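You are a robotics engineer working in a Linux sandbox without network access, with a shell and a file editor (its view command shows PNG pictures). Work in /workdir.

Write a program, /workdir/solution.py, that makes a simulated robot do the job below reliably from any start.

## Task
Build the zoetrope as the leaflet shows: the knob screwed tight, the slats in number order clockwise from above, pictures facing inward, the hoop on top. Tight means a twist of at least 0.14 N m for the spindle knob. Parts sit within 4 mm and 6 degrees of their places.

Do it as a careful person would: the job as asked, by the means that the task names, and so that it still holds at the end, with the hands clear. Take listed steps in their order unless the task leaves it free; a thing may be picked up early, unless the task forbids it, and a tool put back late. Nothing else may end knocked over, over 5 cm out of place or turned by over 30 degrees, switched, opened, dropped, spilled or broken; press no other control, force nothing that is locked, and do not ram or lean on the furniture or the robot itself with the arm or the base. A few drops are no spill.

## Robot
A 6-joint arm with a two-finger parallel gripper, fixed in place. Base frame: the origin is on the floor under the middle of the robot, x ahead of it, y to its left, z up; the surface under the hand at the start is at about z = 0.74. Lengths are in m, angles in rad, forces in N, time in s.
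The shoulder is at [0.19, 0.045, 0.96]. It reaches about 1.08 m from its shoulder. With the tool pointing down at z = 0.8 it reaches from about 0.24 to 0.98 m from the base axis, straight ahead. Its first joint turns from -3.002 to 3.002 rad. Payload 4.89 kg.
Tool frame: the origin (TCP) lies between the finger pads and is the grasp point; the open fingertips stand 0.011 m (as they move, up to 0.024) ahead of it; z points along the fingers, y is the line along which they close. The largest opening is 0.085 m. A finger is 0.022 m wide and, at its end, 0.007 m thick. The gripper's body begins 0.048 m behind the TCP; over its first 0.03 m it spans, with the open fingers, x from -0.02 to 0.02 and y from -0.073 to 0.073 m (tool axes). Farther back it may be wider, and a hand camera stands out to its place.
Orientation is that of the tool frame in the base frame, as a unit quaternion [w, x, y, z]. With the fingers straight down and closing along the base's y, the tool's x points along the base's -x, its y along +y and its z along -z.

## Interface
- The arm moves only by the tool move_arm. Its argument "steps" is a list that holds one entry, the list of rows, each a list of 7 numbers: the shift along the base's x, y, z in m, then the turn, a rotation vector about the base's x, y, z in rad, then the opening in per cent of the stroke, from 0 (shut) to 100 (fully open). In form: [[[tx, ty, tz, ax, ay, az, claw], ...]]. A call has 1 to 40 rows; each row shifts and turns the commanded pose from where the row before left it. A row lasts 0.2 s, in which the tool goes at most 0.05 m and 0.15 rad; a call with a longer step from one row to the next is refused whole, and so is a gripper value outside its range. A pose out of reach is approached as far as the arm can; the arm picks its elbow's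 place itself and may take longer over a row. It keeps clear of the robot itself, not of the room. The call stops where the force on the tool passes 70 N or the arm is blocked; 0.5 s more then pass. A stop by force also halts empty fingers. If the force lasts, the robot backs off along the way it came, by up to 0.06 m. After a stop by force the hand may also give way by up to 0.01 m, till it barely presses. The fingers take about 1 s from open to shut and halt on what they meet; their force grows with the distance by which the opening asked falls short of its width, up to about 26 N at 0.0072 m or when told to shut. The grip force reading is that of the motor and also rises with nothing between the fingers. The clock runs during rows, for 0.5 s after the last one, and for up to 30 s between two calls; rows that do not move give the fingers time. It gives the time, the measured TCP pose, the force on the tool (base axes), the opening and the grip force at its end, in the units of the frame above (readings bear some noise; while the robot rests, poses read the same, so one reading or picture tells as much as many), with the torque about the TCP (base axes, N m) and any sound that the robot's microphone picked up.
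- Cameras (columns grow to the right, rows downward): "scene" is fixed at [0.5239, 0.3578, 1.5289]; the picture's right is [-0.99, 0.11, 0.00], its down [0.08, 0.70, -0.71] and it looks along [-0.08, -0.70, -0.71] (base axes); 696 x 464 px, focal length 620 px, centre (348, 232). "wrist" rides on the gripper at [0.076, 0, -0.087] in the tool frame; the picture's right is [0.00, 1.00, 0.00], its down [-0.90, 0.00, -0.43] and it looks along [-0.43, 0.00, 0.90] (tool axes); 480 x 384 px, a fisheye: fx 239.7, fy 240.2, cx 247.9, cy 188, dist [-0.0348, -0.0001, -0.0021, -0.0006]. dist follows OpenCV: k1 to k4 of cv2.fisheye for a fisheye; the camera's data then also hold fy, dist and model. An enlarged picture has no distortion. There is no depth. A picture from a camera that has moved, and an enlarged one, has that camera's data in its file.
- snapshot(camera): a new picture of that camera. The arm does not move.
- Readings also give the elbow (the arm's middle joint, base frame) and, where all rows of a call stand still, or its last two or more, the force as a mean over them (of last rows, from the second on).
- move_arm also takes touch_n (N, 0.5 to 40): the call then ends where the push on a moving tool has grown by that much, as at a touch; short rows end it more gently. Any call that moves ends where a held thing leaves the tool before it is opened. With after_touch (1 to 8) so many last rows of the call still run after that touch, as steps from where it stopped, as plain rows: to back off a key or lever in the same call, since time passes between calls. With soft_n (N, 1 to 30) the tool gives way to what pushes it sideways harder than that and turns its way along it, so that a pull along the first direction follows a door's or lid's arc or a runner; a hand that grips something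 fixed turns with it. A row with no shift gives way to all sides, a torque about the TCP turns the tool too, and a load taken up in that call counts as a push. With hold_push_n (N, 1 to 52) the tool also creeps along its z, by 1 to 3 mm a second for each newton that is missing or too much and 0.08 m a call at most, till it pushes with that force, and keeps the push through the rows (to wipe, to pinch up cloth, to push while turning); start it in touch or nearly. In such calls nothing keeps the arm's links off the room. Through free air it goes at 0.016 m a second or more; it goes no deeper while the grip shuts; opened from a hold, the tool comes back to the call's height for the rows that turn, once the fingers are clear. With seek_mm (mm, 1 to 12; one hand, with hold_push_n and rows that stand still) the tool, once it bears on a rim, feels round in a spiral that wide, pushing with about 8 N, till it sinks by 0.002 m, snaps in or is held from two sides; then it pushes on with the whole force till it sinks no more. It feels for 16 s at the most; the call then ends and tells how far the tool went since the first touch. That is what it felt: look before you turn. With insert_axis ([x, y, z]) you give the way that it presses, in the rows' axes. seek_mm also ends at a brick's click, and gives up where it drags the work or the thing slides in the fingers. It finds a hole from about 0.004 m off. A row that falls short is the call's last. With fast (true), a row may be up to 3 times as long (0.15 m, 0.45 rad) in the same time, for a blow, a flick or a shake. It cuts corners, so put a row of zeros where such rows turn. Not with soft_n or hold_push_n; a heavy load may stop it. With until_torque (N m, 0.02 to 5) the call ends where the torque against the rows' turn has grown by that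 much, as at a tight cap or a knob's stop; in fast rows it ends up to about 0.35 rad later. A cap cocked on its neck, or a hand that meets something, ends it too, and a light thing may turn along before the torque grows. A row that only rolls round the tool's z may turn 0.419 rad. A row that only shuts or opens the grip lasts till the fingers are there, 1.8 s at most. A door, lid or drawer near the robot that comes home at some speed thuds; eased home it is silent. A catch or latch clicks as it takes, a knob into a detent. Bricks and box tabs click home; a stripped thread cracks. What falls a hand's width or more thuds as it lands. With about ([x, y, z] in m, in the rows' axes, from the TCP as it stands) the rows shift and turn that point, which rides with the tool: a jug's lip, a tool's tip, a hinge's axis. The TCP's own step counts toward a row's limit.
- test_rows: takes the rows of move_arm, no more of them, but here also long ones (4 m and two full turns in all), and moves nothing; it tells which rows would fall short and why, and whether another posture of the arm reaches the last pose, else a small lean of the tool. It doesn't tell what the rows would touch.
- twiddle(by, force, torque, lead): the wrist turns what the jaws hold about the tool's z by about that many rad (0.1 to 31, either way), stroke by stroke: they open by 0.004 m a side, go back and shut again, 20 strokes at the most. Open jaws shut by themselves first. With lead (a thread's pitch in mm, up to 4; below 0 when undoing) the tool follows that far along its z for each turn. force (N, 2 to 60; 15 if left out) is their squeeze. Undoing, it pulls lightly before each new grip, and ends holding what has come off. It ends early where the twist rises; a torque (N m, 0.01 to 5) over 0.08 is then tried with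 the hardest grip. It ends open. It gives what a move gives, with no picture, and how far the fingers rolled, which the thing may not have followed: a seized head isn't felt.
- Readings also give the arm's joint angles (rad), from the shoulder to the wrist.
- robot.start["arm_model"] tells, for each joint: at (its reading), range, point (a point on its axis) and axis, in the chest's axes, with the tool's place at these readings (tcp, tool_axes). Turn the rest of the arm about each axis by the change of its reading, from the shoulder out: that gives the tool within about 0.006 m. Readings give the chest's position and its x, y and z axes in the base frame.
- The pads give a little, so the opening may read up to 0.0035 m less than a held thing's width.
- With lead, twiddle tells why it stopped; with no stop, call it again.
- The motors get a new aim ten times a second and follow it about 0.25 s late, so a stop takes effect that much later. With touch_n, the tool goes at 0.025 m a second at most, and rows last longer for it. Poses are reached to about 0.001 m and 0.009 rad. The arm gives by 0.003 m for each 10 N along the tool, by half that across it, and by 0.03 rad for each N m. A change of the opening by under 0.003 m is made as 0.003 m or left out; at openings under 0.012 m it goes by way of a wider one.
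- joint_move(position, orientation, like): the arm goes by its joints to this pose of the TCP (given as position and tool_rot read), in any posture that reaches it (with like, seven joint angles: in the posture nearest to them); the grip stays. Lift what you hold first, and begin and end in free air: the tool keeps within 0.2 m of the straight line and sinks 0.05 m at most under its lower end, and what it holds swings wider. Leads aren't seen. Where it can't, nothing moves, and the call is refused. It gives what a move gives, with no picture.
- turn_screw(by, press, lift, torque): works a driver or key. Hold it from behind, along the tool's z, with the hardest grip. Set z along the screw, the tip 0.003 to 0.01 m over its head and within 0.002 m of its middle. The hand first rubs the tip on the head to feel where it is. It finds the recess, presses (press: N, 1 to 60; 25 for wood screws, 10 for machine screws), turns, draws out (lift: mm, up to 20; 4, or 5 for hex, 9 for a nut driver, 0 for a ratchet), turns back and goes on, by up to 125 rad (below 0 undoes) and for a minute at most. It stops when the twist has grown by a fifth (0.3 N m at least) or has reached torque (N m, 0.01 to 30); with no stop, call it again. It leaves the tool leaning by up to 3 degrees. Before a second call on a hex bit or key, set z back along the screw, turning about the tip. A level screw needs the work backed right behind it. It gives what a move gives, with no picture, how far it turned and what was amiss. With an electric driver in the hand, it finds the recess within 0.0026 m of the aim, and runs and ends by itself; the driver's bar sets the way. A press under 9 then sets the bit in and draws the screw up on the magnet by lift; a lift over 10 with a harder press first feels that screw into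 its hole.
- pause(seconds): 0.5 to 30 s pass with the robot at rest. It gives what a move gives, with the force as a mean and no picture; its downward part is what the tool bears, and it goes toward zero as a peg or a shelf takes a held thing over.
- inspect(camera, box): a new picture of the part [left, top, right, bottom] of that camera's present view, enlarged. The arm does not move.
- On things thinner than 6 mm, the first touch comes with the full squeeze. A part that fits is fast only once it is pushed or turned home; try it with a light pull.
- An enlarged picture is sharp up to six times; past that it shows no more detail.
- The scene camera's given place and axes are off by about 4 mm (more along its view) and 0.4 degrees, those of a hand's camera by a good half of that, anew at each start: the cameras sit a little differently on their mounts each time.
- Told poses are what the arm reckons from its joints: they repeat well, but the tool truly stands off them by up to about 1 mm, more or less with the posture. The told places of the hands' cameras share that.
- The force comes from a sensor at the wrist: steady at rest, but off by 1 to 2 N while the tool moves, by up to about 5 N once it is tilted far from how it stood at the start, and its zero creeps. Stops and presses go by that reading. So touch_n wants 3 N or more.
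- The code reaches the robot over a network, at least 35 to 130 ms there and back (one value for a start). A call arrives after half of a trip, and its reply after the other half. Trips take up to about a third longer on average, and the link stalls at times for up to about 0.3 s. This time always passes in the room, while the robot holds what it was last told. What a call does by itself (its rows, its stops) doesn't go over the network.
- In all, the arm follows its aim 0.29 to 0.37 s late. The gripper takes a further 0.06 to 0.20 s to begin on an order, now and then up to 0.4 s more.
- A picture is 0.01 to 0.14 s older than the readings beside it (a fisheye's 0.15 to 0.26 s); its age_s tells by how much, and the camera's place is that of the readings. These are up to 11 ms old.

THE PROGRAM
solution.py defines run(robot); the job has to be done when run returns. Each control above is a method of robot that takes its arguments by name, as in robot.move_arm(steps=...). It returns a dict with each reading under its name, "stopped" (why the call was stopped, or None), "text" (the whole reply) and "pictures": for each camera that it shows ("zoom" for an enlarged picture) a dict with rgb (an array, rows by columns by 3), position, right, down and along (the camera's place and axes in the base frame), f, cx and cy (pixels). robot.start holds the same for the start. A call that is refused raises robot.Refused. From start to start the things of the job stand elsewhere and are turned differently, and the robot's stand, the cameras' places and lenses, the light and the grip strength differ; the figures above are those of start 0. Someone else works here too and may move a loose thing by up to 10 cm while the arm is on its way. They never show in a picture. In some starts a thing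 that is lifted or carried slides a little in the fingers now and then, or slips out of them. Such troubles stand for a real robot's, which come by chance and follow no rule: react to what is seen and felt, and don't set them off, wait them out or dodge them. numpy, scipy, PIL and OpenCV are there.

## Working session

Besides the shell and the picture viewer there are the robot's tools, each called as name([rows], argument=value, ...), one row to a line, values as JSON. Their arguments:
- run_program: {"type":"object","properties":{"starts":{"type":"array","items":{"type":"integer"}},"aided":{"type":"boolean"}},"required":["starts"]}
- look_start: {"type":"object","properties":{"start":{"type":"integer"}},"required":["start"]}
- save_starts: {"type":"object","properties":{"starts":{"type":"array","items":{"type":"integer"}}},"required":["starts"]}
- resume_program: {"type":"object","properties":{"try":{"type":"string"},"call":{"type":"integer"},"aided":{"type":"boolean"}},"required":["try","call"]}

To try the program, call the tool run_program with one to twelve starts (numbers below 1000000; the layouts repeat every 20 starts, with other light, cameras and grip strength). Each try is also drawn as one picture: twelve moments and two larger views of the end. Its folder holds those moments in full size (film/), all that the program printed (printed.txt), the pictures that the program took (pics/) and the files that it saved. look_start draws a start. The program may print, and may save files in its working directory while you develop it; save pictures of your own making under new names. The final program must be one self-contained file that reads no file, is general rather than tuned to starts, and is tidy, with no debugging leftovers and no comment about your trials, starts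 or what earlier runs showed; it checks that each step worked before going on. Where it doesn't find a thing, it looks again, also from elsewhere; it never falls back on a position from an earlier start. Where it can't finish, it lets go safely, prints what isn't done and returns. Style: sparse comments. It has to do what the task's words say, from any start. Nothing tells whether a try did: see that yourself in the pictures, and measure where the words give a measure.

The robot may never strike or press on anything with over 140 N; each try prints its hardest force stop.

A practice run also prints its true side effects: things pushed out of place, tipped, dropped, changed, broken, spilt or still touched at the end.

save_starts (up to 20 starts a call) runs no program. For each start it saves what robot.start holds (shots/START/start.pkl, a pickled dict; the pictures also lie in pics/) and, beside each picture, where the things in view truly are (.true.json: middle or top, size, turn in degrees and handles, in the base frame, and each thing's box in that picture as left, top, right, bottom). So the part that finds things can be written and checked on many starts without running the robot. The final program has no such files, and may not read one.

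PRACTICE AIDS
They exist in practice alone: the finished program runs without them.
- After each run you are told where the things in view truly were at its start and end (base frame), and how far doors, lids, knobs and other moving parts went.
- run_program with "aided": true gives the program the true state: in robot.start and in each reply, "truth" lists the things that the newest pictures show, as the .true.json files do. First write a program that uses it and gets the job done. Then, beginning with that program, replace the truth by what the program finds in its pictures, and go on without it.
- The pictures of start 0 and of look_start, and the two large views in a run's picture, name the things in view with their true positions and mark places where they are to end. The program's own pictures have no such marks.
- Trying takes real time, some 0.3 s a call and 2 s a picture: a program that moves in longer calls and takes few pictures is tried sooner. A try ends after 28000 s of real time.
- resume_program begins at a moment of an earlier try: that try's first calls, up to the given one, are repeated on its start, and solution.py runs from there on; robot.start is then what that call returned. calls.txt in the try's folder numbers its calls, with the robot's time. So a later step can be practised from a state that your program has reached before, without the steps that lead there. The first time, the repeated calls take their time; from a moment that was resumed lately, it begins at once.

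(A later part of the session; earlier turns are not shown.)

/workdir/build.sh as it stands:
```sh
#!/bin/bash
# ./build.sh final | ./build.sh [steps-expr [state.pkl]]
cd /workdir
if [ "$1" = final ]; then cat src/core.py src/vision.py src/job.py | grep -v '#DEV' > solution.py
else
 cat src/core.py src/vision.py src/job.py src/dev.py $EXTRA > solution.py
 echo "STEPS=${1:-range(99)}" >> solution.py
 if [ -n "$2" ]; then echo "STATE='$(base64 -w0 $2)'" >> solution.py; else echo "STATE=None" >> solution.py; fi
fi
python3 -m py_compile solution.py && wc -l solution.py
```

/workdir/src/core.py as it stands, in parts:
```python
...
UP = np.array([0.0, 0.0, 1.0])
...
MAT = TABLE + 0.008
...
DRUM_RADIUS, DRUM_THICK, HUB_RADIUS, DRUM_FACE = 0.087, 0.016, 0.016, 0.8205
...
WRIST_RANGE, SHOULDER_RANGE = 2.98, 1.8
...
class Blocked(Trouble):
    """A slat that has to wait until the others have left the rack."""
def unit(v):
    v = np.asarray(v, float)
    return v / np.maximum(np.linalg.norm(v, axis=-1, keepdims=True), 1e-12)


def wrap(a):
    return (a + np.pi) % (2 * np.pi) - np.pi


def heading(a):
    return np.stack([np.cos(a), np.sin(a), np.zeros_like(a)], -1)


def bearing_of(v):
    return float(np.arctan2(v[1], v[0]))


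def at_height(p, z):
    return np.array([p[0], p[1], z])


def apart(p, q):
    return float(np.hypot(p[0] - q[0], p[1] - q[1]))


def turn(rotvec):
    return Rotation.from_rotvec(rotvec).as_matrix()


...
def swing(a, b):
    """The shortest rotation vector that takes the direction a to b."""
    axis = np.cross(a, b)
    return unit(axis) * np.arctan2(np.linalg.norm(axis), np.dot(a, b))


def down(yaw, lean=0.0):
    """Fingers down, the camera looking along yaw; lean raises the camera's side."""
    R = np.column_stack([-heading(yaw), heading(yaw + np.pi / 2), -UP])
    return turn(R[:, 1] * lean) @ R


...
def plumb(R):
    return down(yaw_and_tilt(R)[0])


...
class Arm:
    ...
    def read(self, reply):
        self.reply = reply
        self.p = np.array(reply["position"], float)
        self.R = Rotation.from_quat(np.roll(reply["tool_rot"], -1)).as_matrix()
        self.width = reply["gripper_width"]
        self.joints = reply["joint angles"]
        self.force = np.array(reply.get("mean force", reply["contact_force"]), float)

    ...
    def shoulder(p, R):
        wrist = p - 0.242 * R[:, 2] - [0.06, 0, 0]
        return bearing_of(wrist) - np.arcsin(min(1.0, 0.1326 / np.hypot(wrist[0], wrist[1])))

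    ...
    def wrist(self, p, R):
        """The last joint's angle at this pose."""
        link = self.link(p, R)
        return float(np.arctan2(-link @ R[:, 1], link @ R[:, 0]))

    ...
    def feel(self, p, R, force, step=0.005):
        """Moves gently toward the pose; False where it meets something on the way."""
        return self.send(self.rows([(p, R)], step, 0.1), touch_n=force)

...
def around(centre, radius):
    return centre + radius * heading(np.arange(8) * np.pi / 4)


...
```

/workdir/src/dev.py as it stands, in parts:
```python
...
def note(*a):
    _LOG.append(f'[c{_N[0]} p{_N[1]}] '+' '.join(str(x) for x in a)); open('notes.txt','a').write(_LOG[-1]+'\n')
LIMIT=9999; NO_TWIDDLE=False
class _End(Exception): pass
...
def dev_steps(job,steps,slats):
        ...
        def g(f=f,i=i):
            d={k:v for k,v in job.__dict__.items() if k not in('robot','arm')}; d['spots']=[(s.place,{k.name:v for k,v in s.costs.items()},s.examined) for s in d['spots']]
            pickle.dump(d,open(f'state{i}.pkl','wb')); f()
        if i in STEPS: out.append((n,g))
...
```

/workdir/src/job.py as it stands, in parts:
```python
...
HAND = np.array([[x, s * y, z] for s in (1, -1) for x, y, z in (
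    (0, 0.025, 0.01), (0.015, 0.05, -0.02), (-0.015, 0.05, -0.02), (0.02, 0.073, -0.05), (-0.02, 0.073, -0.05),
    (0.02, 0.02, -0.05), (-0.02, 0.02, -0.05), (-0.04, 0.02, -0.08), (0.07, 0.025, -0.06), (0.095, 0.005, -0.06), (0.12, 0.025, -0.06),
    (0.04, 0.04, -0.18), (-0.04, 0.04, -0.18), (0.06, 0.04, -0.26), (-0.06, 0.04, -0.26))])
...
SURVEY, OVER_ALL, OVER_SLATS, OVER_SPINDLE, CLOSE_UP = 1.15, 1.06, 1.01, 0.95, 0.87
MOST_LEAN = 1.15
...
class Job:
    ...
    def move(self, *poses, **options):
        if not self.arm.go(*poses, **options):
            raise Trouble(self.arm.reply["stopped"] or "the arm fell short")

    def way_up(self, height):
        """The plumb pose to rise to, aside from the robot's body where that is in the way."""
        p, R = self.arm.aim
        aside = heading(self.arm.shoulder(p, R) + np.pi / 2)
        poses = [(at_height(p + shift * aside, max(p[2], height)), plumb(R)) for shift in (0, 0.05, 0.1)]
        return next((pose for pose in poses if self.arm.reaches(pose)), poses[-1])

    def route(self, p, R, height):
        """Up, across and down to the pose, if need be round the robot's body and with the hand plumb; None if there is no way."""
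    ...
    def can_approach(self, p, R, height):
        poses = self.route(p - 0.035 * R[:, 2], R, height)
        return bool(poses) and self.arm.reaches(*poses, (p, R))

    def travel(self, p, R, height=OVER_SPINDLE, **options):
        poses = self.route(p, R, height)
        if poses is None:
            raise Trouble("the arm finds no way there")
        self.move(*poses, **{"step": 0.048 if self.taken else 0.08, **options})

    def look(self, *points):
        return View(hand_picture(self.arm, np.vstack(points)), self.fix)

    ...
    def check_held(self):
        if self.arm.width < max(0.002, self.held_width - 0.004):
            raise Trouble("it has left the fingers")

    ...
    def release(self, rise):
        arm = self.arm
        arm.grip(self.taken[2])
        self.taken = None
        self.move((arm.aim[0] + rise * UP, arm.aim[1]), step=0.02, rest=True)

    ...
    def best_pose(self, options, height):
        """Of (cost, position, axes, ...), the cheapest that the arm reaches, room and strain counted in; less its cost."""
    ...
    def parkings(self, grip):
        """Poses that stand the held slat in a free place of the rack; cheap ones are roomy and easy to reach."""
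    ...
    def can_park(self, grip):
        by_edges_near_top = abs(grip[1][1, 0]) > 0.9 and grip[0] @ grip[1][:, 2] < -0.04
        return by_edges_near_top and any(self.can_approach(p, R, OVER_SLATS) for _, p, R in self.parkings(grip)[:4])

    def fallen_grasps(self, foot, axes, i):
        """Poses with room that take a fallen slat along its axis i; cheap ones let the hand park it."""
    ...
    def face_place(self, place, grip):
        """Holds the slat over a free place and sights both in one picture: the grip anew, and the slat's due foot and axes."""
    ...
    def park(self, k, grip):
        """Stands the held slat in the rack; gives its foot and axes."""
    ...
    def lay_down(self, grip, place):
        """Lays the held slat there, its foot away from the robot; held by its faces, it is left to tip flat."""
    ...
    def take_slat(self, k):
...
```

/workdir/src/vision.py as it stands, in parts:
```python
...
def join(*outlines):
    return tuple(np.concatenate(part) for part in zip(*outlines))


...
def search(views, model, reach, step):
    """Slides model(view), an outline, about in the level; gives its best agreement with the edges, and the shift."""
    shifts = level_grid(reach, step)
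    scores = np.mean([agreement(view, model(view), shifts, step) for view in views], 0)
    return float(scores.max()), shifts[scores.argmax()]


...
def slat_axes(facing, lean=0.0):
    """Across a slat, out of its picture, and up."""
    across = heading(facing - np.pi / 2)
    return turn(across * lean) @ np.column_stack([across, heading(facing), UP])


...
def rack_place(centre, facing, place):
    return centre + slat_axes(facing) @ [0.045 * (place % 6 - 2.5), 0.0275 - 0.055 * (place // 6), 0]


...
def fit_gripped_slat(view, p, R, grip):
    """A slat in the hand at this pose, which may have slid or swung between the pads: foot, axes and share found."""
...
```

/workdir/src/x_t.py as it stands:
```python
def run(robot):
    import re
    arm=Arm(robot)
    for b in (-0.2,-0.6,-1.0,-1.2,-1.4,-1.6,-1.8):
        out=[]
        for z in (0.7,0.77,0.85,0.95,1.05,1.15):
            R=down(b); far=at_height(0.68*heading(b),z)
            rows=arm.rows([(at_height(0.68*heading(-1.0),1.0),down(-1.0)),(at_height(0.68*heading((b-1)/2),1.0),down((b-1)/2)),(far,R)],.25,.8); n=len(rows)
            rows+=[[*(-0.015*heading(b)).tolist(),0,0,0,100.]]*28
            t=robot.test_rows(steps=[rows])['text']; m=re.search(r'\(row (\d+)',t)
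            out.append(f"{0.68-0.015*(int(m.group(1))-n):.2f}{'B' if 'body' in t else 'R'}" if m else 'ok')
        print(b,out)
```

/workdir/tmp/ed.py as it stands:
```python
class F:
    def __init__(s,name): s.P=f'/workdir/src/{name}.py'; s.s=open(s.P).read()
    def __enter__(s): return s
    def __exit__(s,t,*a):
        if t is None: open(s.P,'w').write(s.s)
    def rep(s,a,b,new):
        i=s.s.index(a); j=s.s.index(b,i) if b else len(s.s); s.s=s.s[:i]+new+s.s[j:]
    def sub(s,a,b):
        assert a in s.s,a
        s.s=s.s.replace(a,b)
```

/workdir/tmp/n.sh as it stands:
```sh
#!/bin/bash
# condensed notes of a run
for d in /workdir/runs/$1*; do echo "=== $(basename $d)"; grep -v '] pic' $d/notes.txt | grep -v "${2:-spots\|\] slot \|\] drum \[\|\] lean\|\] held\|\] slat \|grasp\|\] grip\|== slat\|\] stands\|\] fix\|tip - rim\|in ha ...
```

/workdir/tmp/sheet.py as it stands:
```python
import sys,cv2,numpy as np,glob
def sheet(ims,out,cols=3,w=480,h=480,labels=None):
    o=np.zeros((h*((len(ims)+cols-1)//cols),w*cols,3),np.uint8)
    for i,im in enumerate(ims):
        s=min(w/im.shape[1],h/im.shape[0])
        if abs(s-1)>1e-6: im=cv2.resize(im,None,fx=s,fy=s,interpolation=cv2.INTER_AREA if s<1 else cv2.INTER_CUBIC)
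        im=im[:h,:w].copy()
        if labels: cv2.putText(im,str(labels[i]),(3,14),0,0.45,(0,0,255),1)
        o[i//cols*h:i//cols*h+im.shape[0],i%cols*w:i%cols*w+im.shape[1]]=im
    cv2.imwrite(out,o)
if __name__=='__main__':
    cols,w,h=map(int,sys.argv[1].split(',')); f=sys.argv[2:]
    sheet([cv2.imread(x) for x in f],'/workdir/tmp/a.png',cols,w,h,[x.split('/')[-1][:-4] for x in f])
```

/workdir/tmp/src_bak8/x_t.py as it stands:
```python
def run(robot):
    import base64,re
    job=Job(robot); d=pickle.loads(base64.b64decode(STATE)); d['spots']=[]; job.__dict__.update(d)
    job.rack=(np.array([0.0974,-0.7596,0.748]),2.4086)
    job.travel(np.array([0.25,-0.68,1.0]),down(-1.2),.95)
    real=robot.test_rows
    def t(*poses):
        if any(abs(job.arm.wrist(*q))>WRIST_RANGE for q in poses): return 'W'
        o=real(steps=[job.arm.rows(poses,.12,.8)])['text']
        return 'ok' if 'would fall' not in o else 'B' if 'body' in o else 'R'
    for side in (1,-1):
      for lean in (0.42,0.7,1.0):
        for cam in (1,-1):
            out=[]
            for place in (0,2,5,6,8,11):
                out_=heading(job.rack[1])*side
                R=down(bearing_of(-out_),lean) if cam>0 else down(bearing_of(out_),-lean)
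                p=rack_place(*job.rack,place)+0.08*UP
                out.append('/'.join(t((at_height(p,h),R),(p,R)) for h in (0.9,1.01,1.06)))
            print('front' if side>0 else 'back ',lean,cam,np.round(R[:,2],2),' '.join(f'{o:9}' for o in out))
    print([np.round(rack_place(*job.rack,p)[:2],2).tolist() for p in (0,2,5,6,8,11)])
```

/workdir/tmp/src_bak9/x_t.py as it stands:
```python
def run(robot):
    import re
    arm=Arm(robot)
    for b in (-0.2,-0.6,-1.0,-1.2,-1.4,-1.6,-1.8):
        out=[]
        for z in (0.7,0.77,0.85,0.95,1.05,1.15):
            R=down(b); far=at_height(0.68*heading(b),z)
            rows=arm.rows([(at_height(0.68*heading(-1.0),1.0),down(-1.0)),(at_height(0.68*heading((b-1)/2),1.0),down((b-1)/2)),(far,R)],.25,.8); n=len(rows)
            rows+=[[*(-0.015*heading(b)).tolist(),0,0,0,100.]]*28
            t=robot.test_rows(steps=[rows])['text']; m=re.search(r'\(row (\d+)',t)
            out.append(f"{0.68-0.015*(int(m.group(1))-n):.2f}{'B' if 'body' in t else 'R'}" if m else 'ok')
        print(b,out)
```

```bash
cd /workdir/tmp; cat > e.py <<'E'
from ed import F
with F('job') as f:
    f.rep("    def parkings(self, grip):","    def fallen_grasps(","")
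    f.sub('cheap ones let the hand park it.','cheap ones let the hand stand it up.')
    f.sub("""                    parks = self.can_park(((foot - p) @ R, R.T @ axes))
                    yield 0.5 * (R[2, 2] - along / 0.075) + 0.3 * abs(slant) * parks + 3 * (not parks), p, R
""","""                    stands = can_stand(((foot - p) @ R, R.T @ axes))
                    yield 0.5 * (R[2, 2] - along / 0.075) + 0.3 * abs(slant) * stands + 3 * (not stands), p, R
""")
    f.rep("    def face_place(self, place, grip):","    def lay_down(",'''    def set_upright(self, grip, place):
        """Stands the held slat on its foot there, set plumb by sight."""
        arm, turns = self.arm, [slat_axes(facing) @ grip[1].T for facing in np.arange(24) * np.pi / 12]
        p, R = self.best_pose([(5 * abs(apart(place - 0.25 * R[:, 2], [0, 0]) - 0.6), place - R @ grip[0], R) for R in turns], OVER_SLATS)
        self.travel(p + 0.012 * UP, R, OVER_SLATS, rest=True)
        for _ in range(4):
            self.check_held()
            foot, axes, share = fit_gripped_slat(self.look(around(place, 0.04), around(place + 0.1 * UP, 0.02)), arm.p, arm.R, grip)
            note('upright', np.round(axes[2], 3), np.round((foot - place) * 1e3, 1), round(share, 2))  #DEV
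            if share > 0.5:
                grip = (foot - arm.p) @ arm.R, arm.R.T @ axes
                if axes[2, 2] > np.cos(0.012):
                    break
                R = turn(swing(axes[:, 2], UP)) @ arm.aim[1]
            self.move((place + 0.006 * UP - R @ grip[0], R), step=0.005, rest=True)
        arm.feel(arm.aim[0] + (place[2] - (arm.p + arm.R @ grip[0])[2]) * UP, arm.aim[1], 4, 0.002)
        note('set down', np.round((arm.p + arm.R @ grip[0] - place) * 1e3, 1), np.round(arm.force, 1))  #DEV
        self.release(0.06)

''')
    f.sub("""            parks = self.can_park(((foot - p) @ R, R.T @ axes))
            if not parks and i == 0 and apart(self.strays[k], spare) < 0.005:
                raise Blocked("no free place of the rack is in reach")
""","")
    f.sub("""            if parks:
                return self.park(k, grip)
            self.lay_down(grip, spare)
""","""            (self.set_upright if can_stand(grip) else self.lay_down)(grip, spare)
""")
    f.sub("""class Job:
""",'''def can_stand(grip):
    """Whether a slat in this grip is held by its edges, so that the hand is clear of the table when it is upright."""
    foot, axes = grip
    return abs(axes[1, 0]) > 0.9 and -axes[2, 2] > np.cos(MOST_LEAN) and ((HAND - foot) @ axes[:, 2]).min() > 0.015


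class Job:
''')
E
python3 e.py; cd ..; cat > src/x_stand.py <<'E'
NO_TWIDDLE=True
_ds=dev_steps
def dev_steps(job,steps,slats):
    out,sl=_ds(job,steps,slats)
    def trial():
        for n in range(5):
            grip=job.take_slat(0)
            job.places.pop(0,None)
            job.lay_down(grip,job.spare+job.dice.uniform(-.02,.02,3)*[1,1,0]); job.strays[0]=job.spare
            note('TRIAL',n,round(job.arm.reply['clock']))
        raise _End()
    return out+[('trial',trial)],sl
LIMIT=500
E
python3 - <<'E'
import re
s=open('/workdir/src/dev.py').read()
s=s.replace("pickle.dump(d,open(f'state{i}.pkl','wb')); f()","pickle.dump(d,open(f'state{i}'+'r'*(i in _SEEN)+'.pkl','wb')); _SEEN.add(i); f()").replace("LIMIT=9999;","_SEEN=set(); LIMIT=9999;")
open('/workdir/src/dev.py','w').write(s)
E
EXTRA=src/x_stand.py ./build.sh '[7]' runs/042_start129/state7.pkl
```

```text
1916 solution.py
```

resume_program(try="042_start129", call=188, aided=true)

```text
start 129: the program ran to its end; ended at 762 s after 270 calls; force stops 0; side effects: none; picture: runs/045_start129/film.png
truly, at the start (base frame, m): wooden column middle [0.499, -0.441, 0.763], turned 103.0 degrees; brass collar middle [0.624, -0.247, 0.752], turned -70.0 degrees; ball bearing middle [0.614, -0.408, 0.744], turned -8.0 degrees; drum floor middle [0.439, -0.24, 0.762], turned 49.0 degrees; brass collar middle [0.196, -0.37, 0.744], turned 76.0 degrees; picture slat middle [0.134, -0.762, 0.793], turned -132.0 degrees; picture slat middle [0.122, -0.692, 0.793], turned -132.0 degrees; picture slat middle [0.074, -0.829, 0.793], turned -132.0 degrees; picture slat middle [0.003, -0.826, 0.793], turned -132.0 degrees; picture slat middle [0.063, -0.759, 0.793], turned -132.0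 degrees; picture slat middle [0.104, -0.796, 0.793], turned -132.0 degrees; picture slat middle [0.152, -0.658, 0.793], turned -132.0 degrees; picture slat middle [0.163, -0.728, 0.793], turned -132.0 degrees; picture slat middle [0.033, -0.793, 0.793], turned -132.0 degrees; picture slat middle [0.044, -0.863, 0.793], turned -132.0 degrees; picture slat middle [0.092, -0.725, 0.793], turned -132.0 degrees
truly, at the end (base frame, m): brass collar middle [0.261, -0.481, 0.838], turned -78.0 degrees; drum floor middle [0.26, -0.481, 0.819], turned 1.0 degrees; picture slat middle [0.131, -0.759, 0.793], turned -132.0 degrees; picture slat middle [0.123, -0.692, 0.793], turned -132.0 degrees; picture slat middle [0.074, -0.829, 0.793], turned -132.0 degrees; picture slat middle [0.003, -0.826, 0.793], turned -132.0 degrees; picture slat middle [0.063, -0.759, 0.793], turned -132.0 degrees; picture slat middle [0.104, -0.796, 0.793], turned -132.0 degrees; picture slat middle [0.153, -0.658, 0.793], turned -132.0 degrees; picture slat middle [0.164, -0.729, 0.793], turned -132.0 degrees; picture slat middle [0.033, -0.793, 0.793], turned -132.0 degrees; picture slat middle [0.044, -0.863, 0.793], turned -132.0 degrees; picture slat middle [0.093, -0.726, 0.793], turned -132.0 degrees; picture slat middle [0.194, -0.695, 0.793], turned -132.0 degrees; top hoop middle [-0.084, -0.63, 0.755], turned -55.0 degrees; spindle knob middle [0.261, -0.481, 0.858], turned 135.0 degrees
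Trouble with trial: the arm finds no pose for it
Trouble with trial: it is not to be seen
Trouble with trial: it is not to be seen
Trouble with trial: it is not to be seen
Trouble with trial: it is not to be seen
Trouble with trial: it is not to be seen
Not done: trial
```

```bash
cd /workdir; cat > src/x_stand.py <<'E'
NO_TWIDDLE=True
_ds=dev_steps
def dev_steps(job,steps,slats):
    out,sl=_ds(job,steps,slats)
    def trial():
        for n in range(5):
            grip=job.take_slat(0)
            job.places.pop(0,None)
            R=down(bearing_of(job.spare)+1.57+job.dice.uniform(-1,1)); R=turn(R[:,0]*0.5*(-1)**n)@R
            job.travel(job.spare+0.004*UP-R@grip[0]+0.02*R[:,2]*[-1,-1,0],R,OVER_SLATS); job.arm.grip(0.085); job.taken=None
            job.move((job.arm.p+0.08*UP,R)); job.strays[0]=job.spare
            note('TRIAL',n,round(job.arm.reply['clock']))
        raise _End()
    return out+[('trial',trial)],sl
LIMIT=400
E
EXTRA=src/x_stand.py ./build.sh '[7]' runs/042_start129/state7.pkl
```

```text
1918 solution.py
```

resume_program(try="042_start129", call=188, aided=true)

```text
start 129: the program ran to its end; ended at 710 s after 400 calls; force stops 0; side effects: none; picture: runs/046_start129/film.png
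truly, at the start (base frame, m): wooden column middle [0.499, -0.441, 0.763], turned 103.0 degrees; brass collar middle [0.624, -0.247, 0.752], turned -70.0 degrees; ball bearing middle [0.614, -0.408, 0.744], turned -8.0 degrees; drum floor middle [0.439, -0.24, 0.762], turned 49.0 degrees; brass collar middle [0.196, -0.37, 0.744], turned 76.0 degrees; picture slat middle [0.134, -0.762, 0.793], turned -132.0 degrees; picture slat middle [0.122, -0.692, 0.793], turned -132.0 degrees; picture slat middle [0.074, -0.829, 0.793], turned -132.0 degrees; picture slat middle [0.003, -0.826, 0.793], turned -132.0 degrees; picture slat middle [0.063, -0.759, 0.793], turned -132.0 degrees; picture slat middle [0.104, -0.796, 0.793], turned -132.0 degrees; picture slat middle [0.152, -0.658, 0.793], turned -132.0 degrees; picture slat middle [0.163, -0.728, 0.793], turned -132.0 degrees; picture slat middle [0.033, -0.793, 0.793], turned -132.0 degrees; picture slat middle [0.044, -0.863, 0.793], turned -132.0 degrees; picture slat middle [0.092, -0.725, 0.793], turned -132.0 degrees
truly, at the end (base frame, m): brass collar middle [0.261, -0.481, 0.838], turned -78.0 degrees; drum floor middle [0.26, -0.481, 0.819], turned 1.0 degrees; picture slat middle [0.408, -0.196, 0.75], turned -145.0 degrees; picture slat middle [0.123, -0.692, 0.793], turned -132.0 degrees; picture slat middle [0.074, -0.829, 0.793], turned -132.0 degrees; picture slat middle [0.003, -0.826, 0.793], turned -132.0 degrees; picture slat middle [0.063, -0.759, 0.793], turned -132.0 degrees; picture slat middle [0.104, -0.796, 0.793], turned -132.0 degrees; picture slat middle [0.152, -0.658, 0.793], turned -132.0 degrees; picture slat middle [0.164, -0.729, 0.793], turned -132.0 degrees; picture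 slat middle [0.033, -0.793, 0.793], turned -132.0 degrees; picture slat middle [0.044, -0.863, 0.793], turned -132.0 degrees; picture slat middle [0.093, -0.726, 0.793], turned -132.0 degrees; picture slat middle [0.194, -0.695, 0.793], turned -132.0 degrees; top hoop middle [-0.084, -0.63, 0.755], turned -55.0 degrees; spindle knob middle [0.261, -0.481, 0.858], turned 135.0 degrees
Trouble with trial: it cannot be stood up
Trouble with trial: it cannot be stood up
limit
```

```bash
cd /workdir; tmp/n.sh 046 'zzzz\|spots' | head -90
```

```text
=== 046_start129
0,0 == reading the slats' numbers 239
3,1 rough rack 0.7 [ 0.0877 -0.7532 0.748 ] 2.42
6,2 rack (array([ 0.0975, -0.7593, 0.748 ]), np.float64(2.4201478400176577)) [ 4 9 5 11 2 7 10 3 6 1
6,2 == trial 244
9,3 slat 1 [ 0.1331 -0.7605 0.748 ] 1.0 0.91 [0. 0.]
16,3 grip 0.0039 [-0.3 -0. -0.9] [-0.7 1.2 0.5]
18,3 lean 0 0
22,3 TRIAL 0 263
28,5 loose [ 0.4231 -0.2382 0.7503] [-0.005 1. -0.009] 0.11
30,5 ASTRAY [-1.2 -1.6 -0.6] {'fast': True}
38,8 loose [ 0.386 -0.2296 0.75 ] [-0.011 -1. -0.006] 0.85
40,8 pose -0.32 lean -0.47 crowd 0.0 [ 0.385 -0.229 0.773]
44,8 grip 0.034 [ 1. -0.3 0.2] [2. 0. 1.1]
47,8 pose 0.06 lean 1.1 crowd 0.0 [ 0.432 -0.262 0.793]
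50,9 gripped [-1. -0.4 1.4 1.4 11.6 -0.6] 0.89
50,9 upright [0.002 0.012 1. ] [ 0.1 1.7 10.6] 0.89
52,10 gripped [-0. 0. 0. 0.3 0. -0.4] 0.89
52,10 upright [0.002 0.004 1. ] [-0.2 0.7 6. ] 0.89
53,10 set down [ 0.1 0.5 -0.1] [ 3.2 0.6 -4.5]
61,12 loose [ 0.4402 -0.2302 0.7508] [-0.004 -1. -0.002] 0.06
70,15 loose [ 0.4499 -0.1932 0.75 ] [-0.008 -1. 0.013] 0.69
72,15 pose -0.48 lean -0.47 crowd 0.0 [ 0.458 -0.164 0.773]
76,15 grip 0.034 [-1. -0.1 0.3] [-1.2 1.3 2.2]
79,15 pose 0.06 lean 1.1 crowd 0.0 [ 0.432 -0.263 0.823]
82,16 gripped [ 0.1 -0.3 0.3 -7.3 4.4 -24.3] 0.75
82,16 upright [0.026 0.002 1. ] [ 1.5 0.9 11.3] 0.75
84,17 gripped [ 2.9 0.1 -0.9 1.1 -24.7 2.7] 0.78
84,17 upright [-0.004 -0.032 0.999] [-0.2 -1.6 9.4] 0.78
86,18 gripped [-0. 0. 0. 1.5 -1.3 -0.6] 0.78
86,18 upright [0.004 0.003 1. ] [ 1.1 -0.3 5.5] 0.78
87,18 set down [ 0.8 -0.3 3.7] [ 3.4 0.3 -3.9]
95,20 loose [ 0.4281 -0.2373 0.8456] [ 0.049 -0.887 0.459] 0.16
104,23 loose [ 0.4263 -0.2856 0.7507] [-0.01 1. -0.006] 0.75
106,23 pose -0.57 lean 0.77 crowd 0.0 [ 0.417 -0.323 0.772]
110,23 grip 0.034 [-0.6 0.2 0.4] [ 1.6 0.4 -0.9]
113,23 pose 0.29 lean -0.8 crowd 0.0 [ 0.457 -0.228 0.831]
116,24 gripped [ 0.6 -0.5 2.6 -14.1 5.6 11.8] 0.95
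116,24 upright [0.016 0.005 1. ] [-0.2 -1.3 9.6] 0.95
118,25 gripped [-0.2 -0.1 0.2 -1.2 4.8 0.2] 0.97
118,25 upright [-0.001 0.003 1. ] [ 0.4 -0.5 5.6] 0.97
119,25 set down [ 0.4 -0.7 0.6] [-2.9 0.9 -0.6]
127,27 loose [ 0.4484 -0.2349 0.7507] [-0.001 -1. 0.003] 0.06
136,30 loose [ 0.4815 -0.2159 0.7505] [-0.006 -1. 0.01 ] 0.86
138,30 pose -0.54 lean 0.87 crowd 0.0 [ 0.517 -0.195 0.771]
142,30 grip 0.034 [ 1.1 -0.9 0.5] [-2.8 0.8 0.8]
145,30 pose 0.22 lean -0.7 crowd 0.0 [ 0.457 -0.229 0.834]
148,31 gripped [-0.4 -0.2 0.8 -8.2 1.9 1.3] 0.83
148,31 upright [-0.002 -0.003 1. ] [-0.2 0.3 11.2] 0.83
149,31 set down [-0.5 0.1 0.6] [-2.9 1. 0.4]
157,33 loose [ 0.4583 -0.2277 0.7508] [-0.004 1. 0.002] 0.21
166,36 loose [ 0.4805 -0.2151 0.7507] [-0.009 1. 0.012] 0.85
168,36 pose -0.54 lean 0.87 crowd 0.0 [ 0.515 -0.194 0.771]
172,36 grip 0.034 [-0.1 -0.7 0.4] [-3.2 1.2 1. ]
175,36 pose 0.23 lean -0.7 crowd 0.0 [ 0.456 -0.229 0.833]
178,37 gripped [-0. -0.5 1.2 2.2 0.6 -3.1] 0.86
178,37 upright [-0.009 0.003 1. ] [-1.5 0.6 10.8] 0.86
179,37 set down [-1.2 0.3 0.4] [-2.5 0.7 1.1]
181,37 TROUBLE it cannot be stood up
183,37 == trial 465
189,39 loose [ 0.4165 -0.2519 0.7507] [0.007 1. 0.008] 0.23
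198,42 loose [ 0.3952 -0.2639 0.7506] [ 0.013 1. -0.004] 0.88
200,42 pose -0.23 lean -0.57 crowd 0.0 [ 0.392 -0.266 0.773]
204,42 grip 0.034 [-0.1 -0.8 0.4] [3.2 0.5 0.3]
207,42 pose 0.11 lean 1.0 crowd 0.0 [ 0.432 -0.262 0.797]
210,43 gripped [ 0. -0.6 0.4 -1.5 3.6 -0.4] 0.83
210,43 upright [ 0.003 -0.007 1. ] [-0.9 1.7 12.1] 0.83
211,43 set down [-0.9 1.7 0.8] [ 2.9 0.8 -3.6]
219,45 loose [ 0.4247 -0.2797 0.7683] [-0.152 -0.743 0.652] 0.24
228,48 loose [ 0.4249 -0.2861 0.7503] [ 0.005 -1. -0.004] 0.72
230,48 pose -0.57 lean 0.77 crowd 0.0 [ 0.416 -0.323 0.772]
234,48 grip 0.034 [-0.2 -0.1 0.3] [ 2. 0.4 -1. ]
237,48 pose 0.29 lean -0.8 crowd 0.0 [ 0.457 -0.229 0.831]
240,49 gripped [ 0. -0.4 0.4 -3.5 -4. 1.9] 0.87
240,49 upright [-0.007 0.003 1. ] [-1.3 -0. 12.3] 0.87
241,49 set down [-1. -0.2 0.8] [-2.8 0.8 0.1]
249,51 loose [ 0.4582 -0.2282 0.7511] [-0.003 1. -0.001] 0.21
258,54 loose [ 0.4803 -0.2153 0.7509] [-0.003 1. 0.01 ] 0.88
260,54 pose -0.54 lean 0.87 crowd 0.0 [ 0.515 -0.195 0.771]
264,54 grip 0.034 [-0.9 -0.9 0.6] [-3. 0.8 0.9]
267,54 pose 0.23 lean -0.7 crowd 0.0 [ 0.457 -0.229 0.832]
270,55 gripped [-2.8 -0.1 0.1 -6.8 53.2 0.4] 0.97
270,55 upright [0.004 0.056 0.998] [ 2.1 0.2 13.6] 0.97
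272,56 gripped [ 1.5 0. 0.6 -0.7 -43.4 -1.3] 0.83
272,56 upright [ 0.001 -0.044 0.999] [-1.1 -1.1 4.2] 0.83
274,57 gripped [-0.2 0. 0.2 -0.2 3.3 -0.9] 0.86
274,57 upright [ 0.004 -0. 1. ] [0.4 0.1 5.5] 0.86
275,57 set down [ 0.3 -0.3 0.3] [-3. 1.1 -0.1]
283,59 loose [ 0.4478 -0.2348 0.7498] [-0.005 -1. -0.005] 0.07
292,62 loose [ 0.4814 -0.2151 0.7508] [-0.01 -1. 0.009] 0.86
```

```bash
cd /workdir; cp src/job.py tmp/job_stand.py; cp tmp/src_bak9/job.py src/job.py
ls shots/9 shots/9/pics; python3 - <<'E'
import json,glob,numpy as np
out={}
for s in range(20):
    f=glob.glob(f'/workdir/shots/{s}/**/*scene.true.json',recursive=True)[0]; t=json.load(open(f))
    t=t if isinstance(t,list) else t.get('things',t)
    if s==9: print([ (x['name']) for x in t], t[0])
E
```

```text
shots/9:
pics
start.pkl

shots/9/pics:
000_scene.json
000_scene.png
000_scene.true.json
000_wrist.json
000_wrist.png
000_wrist.true.json
['wooden column', 'brass collar', 'ball bearing', 'drum floor', 'brass collar', 'picture slat', 'picture slat', 'picture slat', 'picture slat', 'picture slat', 'picture slat', 'picture slat', 'picture slat', 'picture slat', 'picture slat', 'picture slat'] {'name': 'wooden column', 'centre': [0.499, -0.441, 0.763], 'size': [0.032, 0.032, 0.03], 'yaw': 103.0, 'tilt': 0, 'foot_top_z': [0.748, 0.778], 'box': [272, 286, 284, 302]}
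```

```bash
cd /workdir/tmp; cat > t3.py <<'E'
from lib import *
L={}
for s in range(20):
    t=[]
    for c in ('scene','wrist'):
        j=json.load(open(f'/workdir/shots/{s}/pics/000_{c}.true.json')); j=j if isinstance(j,list) else j['things']; t+=[x for x in j if x not in t]
    sl={tuple(x['centre']):x['yaw'] for x in t if x['name']=='picture slat'}
    P=np.array(list(sl)); yaw=np.radians(list(sl.values())[0]) if sl else 0
    g=lambda n:[x['centre'] for x in t if n in x['name']][:1]
    print(s,len(sl),np.round(P.mean(0)[:2],3) if sl else None,round(wrap(yaw-np.pi/2),2),g('hoop'),g('drum'),g('column'),{x['name'] for x in t}-{'picture slat','wooden column','brass collar','ball bearing','drum floor','top hoop','spindle knob'})
for f in sorted(glob.glob('/workdir/runs/*/state9.pkl')):
    d=pickle.load(open(f,'rb'))
    if d.get('rack') and d.get('spare') is not None: print(f[14:27],np.round(d['rack'][0][:2],3),round(d['rack'][1],2),np.round(d['drum'][:2],3),np.round(d['spare'][:2],3))
E
python3 t3.py
```

```text
0 11 [ 0.242 -0.69 ] 2.48 [] [[0.548, -0.173, 0.762]] [[0.549, -0.38, 0.755]] set()
1 11 [ 0.24  -0.691] 2.25 [] [[0.61, -0.115, 0.762]] [[0.348, -0.243, 0.755]] set()
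2 11 [ 0.196 -0.727] 2.32 [] [[0.513, -0.209, 0.762]] [[0.69, -0.049, 0.755]] set()
3 11 [ 0.206 -0.793] 2.36 [] [[0.512, -0.278, 0.762]] [[0.549, -0.418, 0.763]] set()
4 11 [ 0.165 -0.827] 2.36 [] [[0.507, -0.305, 0.762]] [[0.585, -0.536, 0.755]] set()
5 11 [ 0.104 -0.758] 2.48 [] [[0.431, -0.3, 0.762]] [[0.731, -0.221, 0.755]] set()
6 11 [ 0.235 -0.704] 2.34 [] [[0.552, -0.171, 0.762]] [[0.352, -0.306, 0.755]] set()
7 11 [ 0.182 -0.763] 2.32 [] [[0.516, -0.195, 0.762]] [[0.395, -0.306, 0.763]] set()
8 11 [ 0.172 -0.696] 2.32 [] [[0.53, -0.109, 0.762]] [[0.43, -0.283, 0.763]] set()
9 11 [ 0.089 -0.766] 2.41 [] [[0.439, -0.24, 0.762]] [[0.499, -0.441, 0.763]] set()
10 11 [ 0.214 -0.803] 2.37 [] [[0.513, -0.279, 0.762]] [[0.293, -0.393, 0.755]] set()
11 11 [ 0.76  -0.457] 3.12 [] [[0.671, 0.089, 0.762]] [[0.796, -0.061, 0.755]] set()
12 11 [ 0.177 -0.844] 2.41 [] [[0.462, -0.331, 0.762]] [[0.224, -0.428, 0.755]] set()
13 11 [ 0.244 -0.692] 2.37 [] [[0.562, -0.201, 0.762]] [[0.811, -0.355, 0.755]] set()
14 11 [ 0.126 -0.739] 2.48 [] [[0.442, -0.209, 0.762]] [[0.528, -0.295, 0.763]] set()
15 11 [ 0.101 -0.772] 2.44 [] [[0.404, -0.262, 0.762]] [[0.639, -0.216, 0.759]] set()
16 11 [ 0.138 -0.715] 2.43 [] [[0.491, -0.201, 0.762]] [[0.735, -0.25, 0.755]] set()
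17 11 [ 0.124 -0.724] 2.27 [] [[0.434, -0.232, 0.762]] [[0.793, -0.305, 0.755]] set()
18 11 [ 0.206 -0.723] 2.36 [] [[0.567, -0.18, 0.762]] [[0.318, -0.237, 0.755]] set()
19 11 [ 0.241 -0.687] 2.37 [] [[0.579, -0.137, 0.762]] [[0.808, -0.353, 0.755]] set()
020_start41/s [ 0.249 -0.687] 2.26 [ 0.403 -0.41 ] [ 0.61  -0.116]
020_start43/s [ 0.215 -0.788] 2.36 [ 0.367 -0.517] [ 0.512 -0.279]
020_start49/s [ 0.098 -0.76 ] 2.42 [ 0.259 -0.479] [ 0.439 -0.24 ]
030_start65/s [ 0.112 -0.752] 2.47 [ 0.262 -0.481] [ 0.431 -0.3  ]
030_start71/s [ 0.762 -0.447] 3.12 [ 0.675 -0.155] [0.671 0.089]
033_start84/s [ 0.173 -0.822] 2.36 [ 0.333 -0.551] [ 0.507 -0.305]
034_start84/s [ 0.173 -0.822] 2.36 [ 0.333 -0.551] [ 0.507 -0.305]
035_start84/s [ 0.173 -0.822] 2.36 [ 0.333 -0.551] [ 0.507 -0.305]
036_start84/s [ 0.173 -0.822] 2.36 [ 0.333 -0.551] [ 0.507 -0.305]
038_start114/ [ 0.133 -0.732] 2.49 [ 0.292 -0.443] [ 0.442 -0.209]
038_start115/ [ 0.109 -0.765] 2.44 [ 0.262 -0.482] [ 0.405 -0.262]
039_start103/ [ 0.215 -0.788] 2.36 [ 0.367 -0.516] [ 0.512 -0.278]
039_start109/ [ 0.097 -0.759] 2.41 [ 0.261 -0.48 ] [ 0.439 -0.239]
039_start110/ [ 0.221 -0.798] 2.38 [ 0.367 -0.517] [ 0.513 -0.28 ]
039_start112/ [ 0.185 -0.837] 2.41 [ 0.332 -0.552] [ 0.462 -0.331]
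042_start129/ [ 0.097 -0.759] 2.42 [ 0.259 -0.481] [ 0.438 -0.24 ]
044_start129/ [ 0.097 -0.759] 2.42 [ 0.259 -0.481] [ 0.438 -0.24 ]
```

```bash
cd /workdir/tmp; cat > t3.py <<'E'
from lib import *
L={}
for s in range(20):
    j=json.load(open(f'/workdir/shots/{s}/pics/000_scene.true.json')); t=j if isinstance(j,list) else j['things']
    sl={tuple(x['centre']):x['yaw'] for x in t if x['name']=='picture slat'}
    P=np.array(list(sl)); f=wrap(np.radians(list(sl.values())[0])-np.pi/2); c=P.mean(0)+0.011*heading(f-np.pi/2-0.22)
    sp=[x['centre'] for x in t if 'drum' in x['name']][0]
    L[s]=(np.round(c[:2],3).tolist(),round(float(f),2),[.675,-.155] if s==11 else np.round(c[:2]+[.155,.278],3).tolist(),sp[:2])
open('/workdir/src/x_t.py','w').write('L='+repr(L)+'''
def run(robot):
    job=Job(robot); arm=job.arm; real=arm.aim; _r=arm.reaches; N=[0]
    def reaches(*poses):
        fake=arm.aim; arm.aim=real; N[0]+=1
        try: return _r(fake,*poses)
        finally: arm.aim=fake
    arm.reaches=reaches
    for s in (9,5,15,17,14,16,12,4,11,1):
        c,f,b,sp=L[s]; job.rack=at_height(c,MAT),f; job.base=job.drum=at_height(b,DRUM_FACE); job.spare=at_height(sp,MAT); job.hoop=job.rack[0]+.22*heading(f); job.yaw=0; job.standing=set(range(11))
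        z=-unit(job.spare*[1,1,0]); axes=np.column_stack([np.cross(UP,z),UP,z]); foot=job.spare+.002*UP-.045*z
        arm.aim=at_height(job.spare,.95),down(bearing_of(job.spare)); N[0]=0; job.places={}
        p,R=job.best_pose(list(job.fallen_grasps(foot,axes,0)),OVER_SPINDLE); grip=(foot-p)@R,R.T@axes
        arm.aim=p+.02*UP,R; ok=[]
        for _,q,Q in job.parkings(grip):
            place=min(range(12),key=lambda i:apart(rack_place(*job.rack,i),q+Q@grip[0]))
            ok.append(f"{place}{'f' if Q[:,2]@heading(f)<0 else 'b'}"+('+' if job.can_approach(q,Q,OVER_SLATS) else '-'))
            if len(ok)>=8: break
        print(s,'lean',round(np.arcsin(R[2,0]),2),round(grip[0]@grip[1][:,2],3),' '.join(ok),N[0])
''')
E
python3 t3.py; cd ..; EXTRA=src/x_t.py ./build.sh
```

```text
1947 solution.py
```

run_program(starts=[129], aided=true)

```text
start 129: the program ran to its end; ended at 56 s after 1040 calls; force stops 0; side effects: none; picture: runs/047_start129/film.png
truly, at the start (base frame, m): wooden column middle [0.499, -0.441, 0.763], turned 103.0 degrees; brass collar middle [0.624, -0.247, 0.752], turned -70.0 degrees; ball bearing middle [0.614, -0.408, 0.744], turned -8.0 degrees; drum floor middle [0.439, -0.24, 0.762], turned 49.0 degrees; brass collar middle [0.196, -0.37, 0.744], turned 76.0 degrees; picture slat middle [0.134, -0.762, 0.793], turned -132.0 degrees; picture slat middle [0.122, -0.692, 0.793], turned -132.0 degrees; picture slat middle [0.074, -0.829, 0.793], turned -132.0 degrees; picture slat middle [0.003, -0.826, 0.793], turned -132.0 degrees; picture slat middle [0.063, -0.759, 0.793], turned -132.0 degrees; picture slat middle [0.104, -0.796, 0.793], turned -132.0 degrees; picture slat middle [0.152, -0.658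, 0.793], turned -132.0 degrees; picture slat middle [0.163, -0.728, 0.793], turned -132.0 degrees; picture slat middle [0.033, -0.793, 0.793], turned -132.0 degrees; picture slat middle [0.044, -0.863, 0.793], turned -132.0 degrees; picture slat middle [0.092, -0.725, 0.793], turned -132.0 degrees
truly, at the end (base frame, m): wooden column middle [0.499, -0.441, 0.763], turned 103.0 degrees; brass collar middle [0.624, -0.247, 0.752], turned -70.0 degrees; ball bearing middle [0.614, -0.408, 0.744], turned -8.0 degrees; drum floor middle [0.439, -0.24, 0.762], turned 49.0 degrees; brass collar middle [0.196, -0.37, 0.744], turned 76.0 degrees; picture slat middle [0.134, -0.762, 0.793], turned -132.0 degrees; picture slat middle [0.122, -0.692, 0.793], turned -132.0 degrees; picture slat middle [0.074, -0.829, 0.793], turned -132.0 degrees; picture slat middle [0.003, -0.826, 0.793], turned -132.0 degrees; picture slat middle [0.063, -0.759, 0.793], turned -132.0 degrees; picture slat middle [0.104, -0.796, 0.793], turned -132.0 degrees; picture slat middle [0.152, -0.658, 0.793], turned -132.0 degrees; picture slat middle [0.163, -0.728, 0.793], turned -132.0 degrees; picture slat middle [0.033, -0.793, 0.793], turned -132.0 degrees; picture slat middle [0.044, -0.863, 0.793], turned -132.0 degrees; picture slat middle [0.092, -0.725, 0.793], turned -132.0 degrees
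9 lean -0.47 -0.076 7f+ 0f- 1f- 6f+ 8f- 2f- 9f- 3f- 139
5 lean -0.57 -0.078 7f+ 1f- 0f- 8f+ 6f+ 2f- 9f- 3f- 131
15 lean 0.03 -0.085  132
17 lean 0.03 -0.085  195
14 lean -0.47 -0.076 0f- 6f+ 7f+ 1f- 8f+ 2f- 9f- 3f- 154
16 lean -0.57 -0.078 6f+ 0f- 7f- 1f- 8f- 2f- 9f- 10f- 133
12 lean -0.57 -0.078 2f+ 9f+ 10f+ 3f+ 1f+ 8f+ 11f+ 4f+ 34
4 lean -0.57 -0.078 1f+ 9f+ 8f+ 2f+ 10f+ 0f+ 7f+ 3f+ 34
11 lean -0.57 -0.078 10f+ 2f+ 3f+ 9f+ 11f+ 1f+ 4f+ 8f+ 34
1 lean -0.57 -0.078 6f+ 7f+ 0f- 8f+ 9f+ 1f+ 10f+ 2f+ 54
```

```bash
cd /workdir; head -1 src/x_t.py > tmp/L.txt; cp tmp/L.txt src/x_t.py; cat >> src/x_t.py <<'E'
def run(robot):
    import re
    job=Job(robot); arm=job.arm
    def why(*poses):
        if any(abs(arm.wrist(*q))>WRIST_RANGE for q in poses): return 'W'
        rows=arm.rows(poses,.12,.8); t=robot.test_rows(steps=[rows])['text']
        if 'would fall short' not in t: return '+'
        if not N: N.append(1); print(t)
        m=int(re.search(r'\(row (\d+)',t).group(1)); i=next(i for i in range(len(poses)) if len(arm.rows(poses[:i+1],.12,.8))>=m-1)
        return ('B' if 'body' in t else 'R')+str(i)
    N=[]
    for s in (15,17):
        c,f,b,sp=L[s]; rack=at_height(c,MAT),f
        for place in (0,2,5,6,8,11):
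            out=[]
            for cam,leans in ((np.pi,(.5,.8,1.1)),(0,(-.5,-.8)),(0,(.5,.8)),(np.pi,(-.5,-.8))):
                for lean in leans:
                    R=down(f+cam,lean); p=rack_place(*rack,place)+.078*UP-.015*R[:,2]
                    s0=at_height(sp,1.01),down(bearing_of(sp))
                    out.append(why(s0,(at_height(p,1.01),plumb(R)),(at_height(p,.92),plumb(R)),(p+.035*UP,R),(p,R))+f'({arm.shoulder(p,R):.2f})')
                out.append('|')
            print(s,place,*out)
E
EXTRA=src/x_t.py ./build.sh
```

```text
1951 solution.py
```

run_program(starts=[129], aided=true)

```text
start 129: the program ran to its end; ended at 5 s after 108 calls; force stops 0; side effects: none; picture: runs/048_start129/film.png
truly, at the start (base frame, m): wooden column middle [0.499, -0.441, 0.763], turned 103.0 degrees; brass collar middle [0.624, -0.247, 0.752], turned -70.0 degrees; ball bearing middle [0.614, -0.408, 0.744], turned -8.0 degrees; drum floor middle [0.439, -0.24, 0.762], turned 49.0 degrees; brass collar middle [0.196, -0.37, 0.744], turned 76.0 degrees; picture slat middle [0.134, -0.762, 0.793], turned -132.0 degrees; picture slat middle [0.122, -0.692, 0.793], turned -132.0 degrees; picture slat middle [0.074, -0.829, 0.793], turned -132.0 degrees; picture slat middle [0.003, -0.826, 0.793], turned -132.0 degrees; picture slat middle [0.063, -0.759, 0.793], turned -132.0 degrees; picture slat middle [0.104, -0.796, 0.793], turned -132.0 degrees; picture slat middle [0.152, -0.658, 0.793], turned -132.0 degrees; picture slat middle [0.163, -0.728, 0.793], turned -132.0 degrees; picture slat middle [0.033, -0.793, 0.793], turned -132.0 degrees; picture slat middle [0.044, -0.863, 0.793], turned -132.0 degrees; picture slat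 middle [0.092, -0.725, 0.793], turned -132.0 degrees
truly, at the end (base frame, m): wooden column middle [0.499, -0.441, 0.763], turned 103.0 degrees; brass collar middle [0.624, -0.247, 0.752], turned -70.0 degrees; ball bearing middle [0.614, -0.408, 0.744], turned -8.0 degrees; drum floor middle [0.439, -0.24, 0.762], turned 49.0 degrees; brass collar middle [0.196, -0.37, 0.744], turned 76.0 degrees; picture slat middle [0.134, -0.762, 0.793], turned -132.0 degrees; picture slat middle [0.122, -0.692, 0.793], turned -132.0 degrees; picture slat middle [0.074, -0.829, 0.793], turned -132.0 degrees; picture slat middle [0.003, -0.826, 0.793], turned -132.0 degrees; picture slat middle [0.063, -0.759, 0.793], turned -132.0 degrees; picture slat middle [0.104, -0.796, 0.793], turned -132.0 degrees; picture slat middle [0.152, -0.658, 0.793], turned -132.0 degrees; picture slat middle [0.163, -0.728, 0.793], turned -132.0 degrees; picture slat middle [0.033, -0.793, 0.793], turned -132.0 degrees; picture slat middle [0.044, -0.863, 0.793], turned -132.0 degrees; picture slat middle [0.092, -0.725, 0.793], turned -132.0 degrees
would fall short: row 15, 16, 17, 18, 19 (row 15: joint 3 at its end (1 is at the shoulder); short by 0.006 m and 0.105 rad; no clear posture reaches the last pose from here; it does with the tool turned by [-0.279, 0.244, 0.384] rad about the base axes)
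15 0 +(-1.66) R3(-1.61) R3(-1.57) | +(-1.66) R3(-1.61) | +(-1.93) +(-2.00) | +(-1.93) +(-2.00) |
15 2 +(-1.60) +(-1.55) R3(-1.51) | +(-1.60) +(-1.55) | +(-1.88) +(-1.97) | +(-1.88) +(-1.97) |
15 5 +(-1.49) +(-1.43) +(-1.40) | +(-1.49) +(-1.43) | +(-1.79) +(-1.89) | +(-1.79) +(-1.89) |
15 6 R3(-1.61) R3(-1.56) R3(-1.53) | R3(-1.61) R3(-1.56) | +(-1.86) +(-1.93) | +(-1.86) +(-1.93) |
15 8 +(-1.55) R3(-1.50) R3(-1.47) | +(-1.55) R3(-1.50) | +(-1.81) +(-1.89) | +(-1.81) +(-1.89) |
15 11 +(-1.44) +(-1.39) R3(-1.36) | +(-1.44) +(-1.39) | +(-1.71) +(-1.80) | +(-1.71) +(-1.80) |
17 0 +(-1.67) R3(-1.62) R3(-1.59) | +(-1.67) R3(-1.62) | +(-1.93) +(-2.01) | +(-1.93) +(-2.01) |
17 2 +(-1.59) +(-1.54) R3(-1.51) | +(-1.59) +(-1.54) | +(-1.85) +(-1.94) | +(-1.85) +(-1.94) |
17 5 +(-1.45) +(-1.41) +(-1.38) | +(-1.45) +(-1.41) | +(-1.70) +(-1.80) | +(-1.70) +(-1.80) |
17 6 +(-1.62) R3(-1.58) R3(-1.55) | +(-1.62) R3(-1.58) | +(-1.86) +(-1.93) | +(-1.86) +(-1.93) |
17 8 +(-1.55) R3(-1.50) R3(-1.48) | +(-1.55) R3(-1.50) | +(-1.78) +(-1.86) | +(-1.78) +(-1.86) |
17 11 +(-1.41) +(-1.37) R3(-1.35) | +(-1.41) +(-1.37) | +(-1.63) +(-1.71) | +(-1.63) +(-1.71) |
```

```bash
cd /workdir/tmp; cat > e.py <<'E'
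from ed import F
with F('job') as f:
    f.sub("""            yield [self.way_up(height)], plumb(R), [(last, plumb(R)), (at_height(p, min(last[2], p[2] + 0.07)), R)]
""","""            low = at_height(p, min(last[2], p[2] + 0.065))
            yield [self.way_up(height)], plumb(R), [(last, plumb(R)), (low, plumb(R)), (low, R)]
""")
    f.sub("""        poses = self.route(p - 0.035 * R[:, 2], R, height)
        return bool(poses)""","""        poses = self.route(p - 0.035 * R[:, 2] * [1, 1, 0] + 0.035 * UP, R, height)
        return bool(poses)""") if 0 else None
E
python3 e.py; cd ..; cp tmp/L.txt src/x_t.py; cat >> src/x_t.py <<'E'
def run(robot):
    job=Job(robot); arm=job.arm; real=arm.aim; _r=arm.reaches; N=[0]
    def reaches(*poses):
        fake=arm.aim; arm.aim=real; N[0]+=1
        try: return _r(fake,*poses)
        finally: arm.aim=fake
    arm.reaches=reaches
    for s in (9,15,17):
        c,f,b,sp=L[s]; job.rack=at_height(c,MAT),f; job.base=job.drum=at_height(b,DRUM_FACE); job.spare=at_height(sp,MAT); job.hoop=job.rack[0]+.22*heading(f); job.yaw=0; job.standing=set(range(11))
        z=-unit(job.spare*[1,1,0]); axes=np.column_stack([np.cross(UP,z),UP,z]); foot=job.spare+.002*UP-.045*z
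        arm.aim=at_height(job.spare,.95),down(bearing_of(job.spare)); N[0]=0; job.places={}
        p,R=job.best_pose(list(job.fallen_grasps(foot,axes,0)),OVER_SPINDLE); grip=(foot-p)@R,R.T@axes
        arm.aim=p+.02*UP,R; ok=[]
        for _,q,Q in job.parkings(grip):
            place=min(range(12),key=lambda i:apart(rack_place(*job.rack,i),q+Q@grip[0]))
            ok.append(f"{place}{'f' if Q[:,2]@heading(f)<0 else 'b'}"+('+' if job.can_approach(q,Q,OVER_SLATS) else '-')+('+' if job.route(q+.035*UP,Q,OVER_SLATS) else '-'))
            if len(ok)>=8: break
        print(s,'lean',round(np.arcsin(R[2,0]),2),round(grip[0]@grip[1][:,2],3),' '.join(ok),N[0])
E
EXTRA=src/x_t.py ./build.sh
```

```text
1948 solution.py
```

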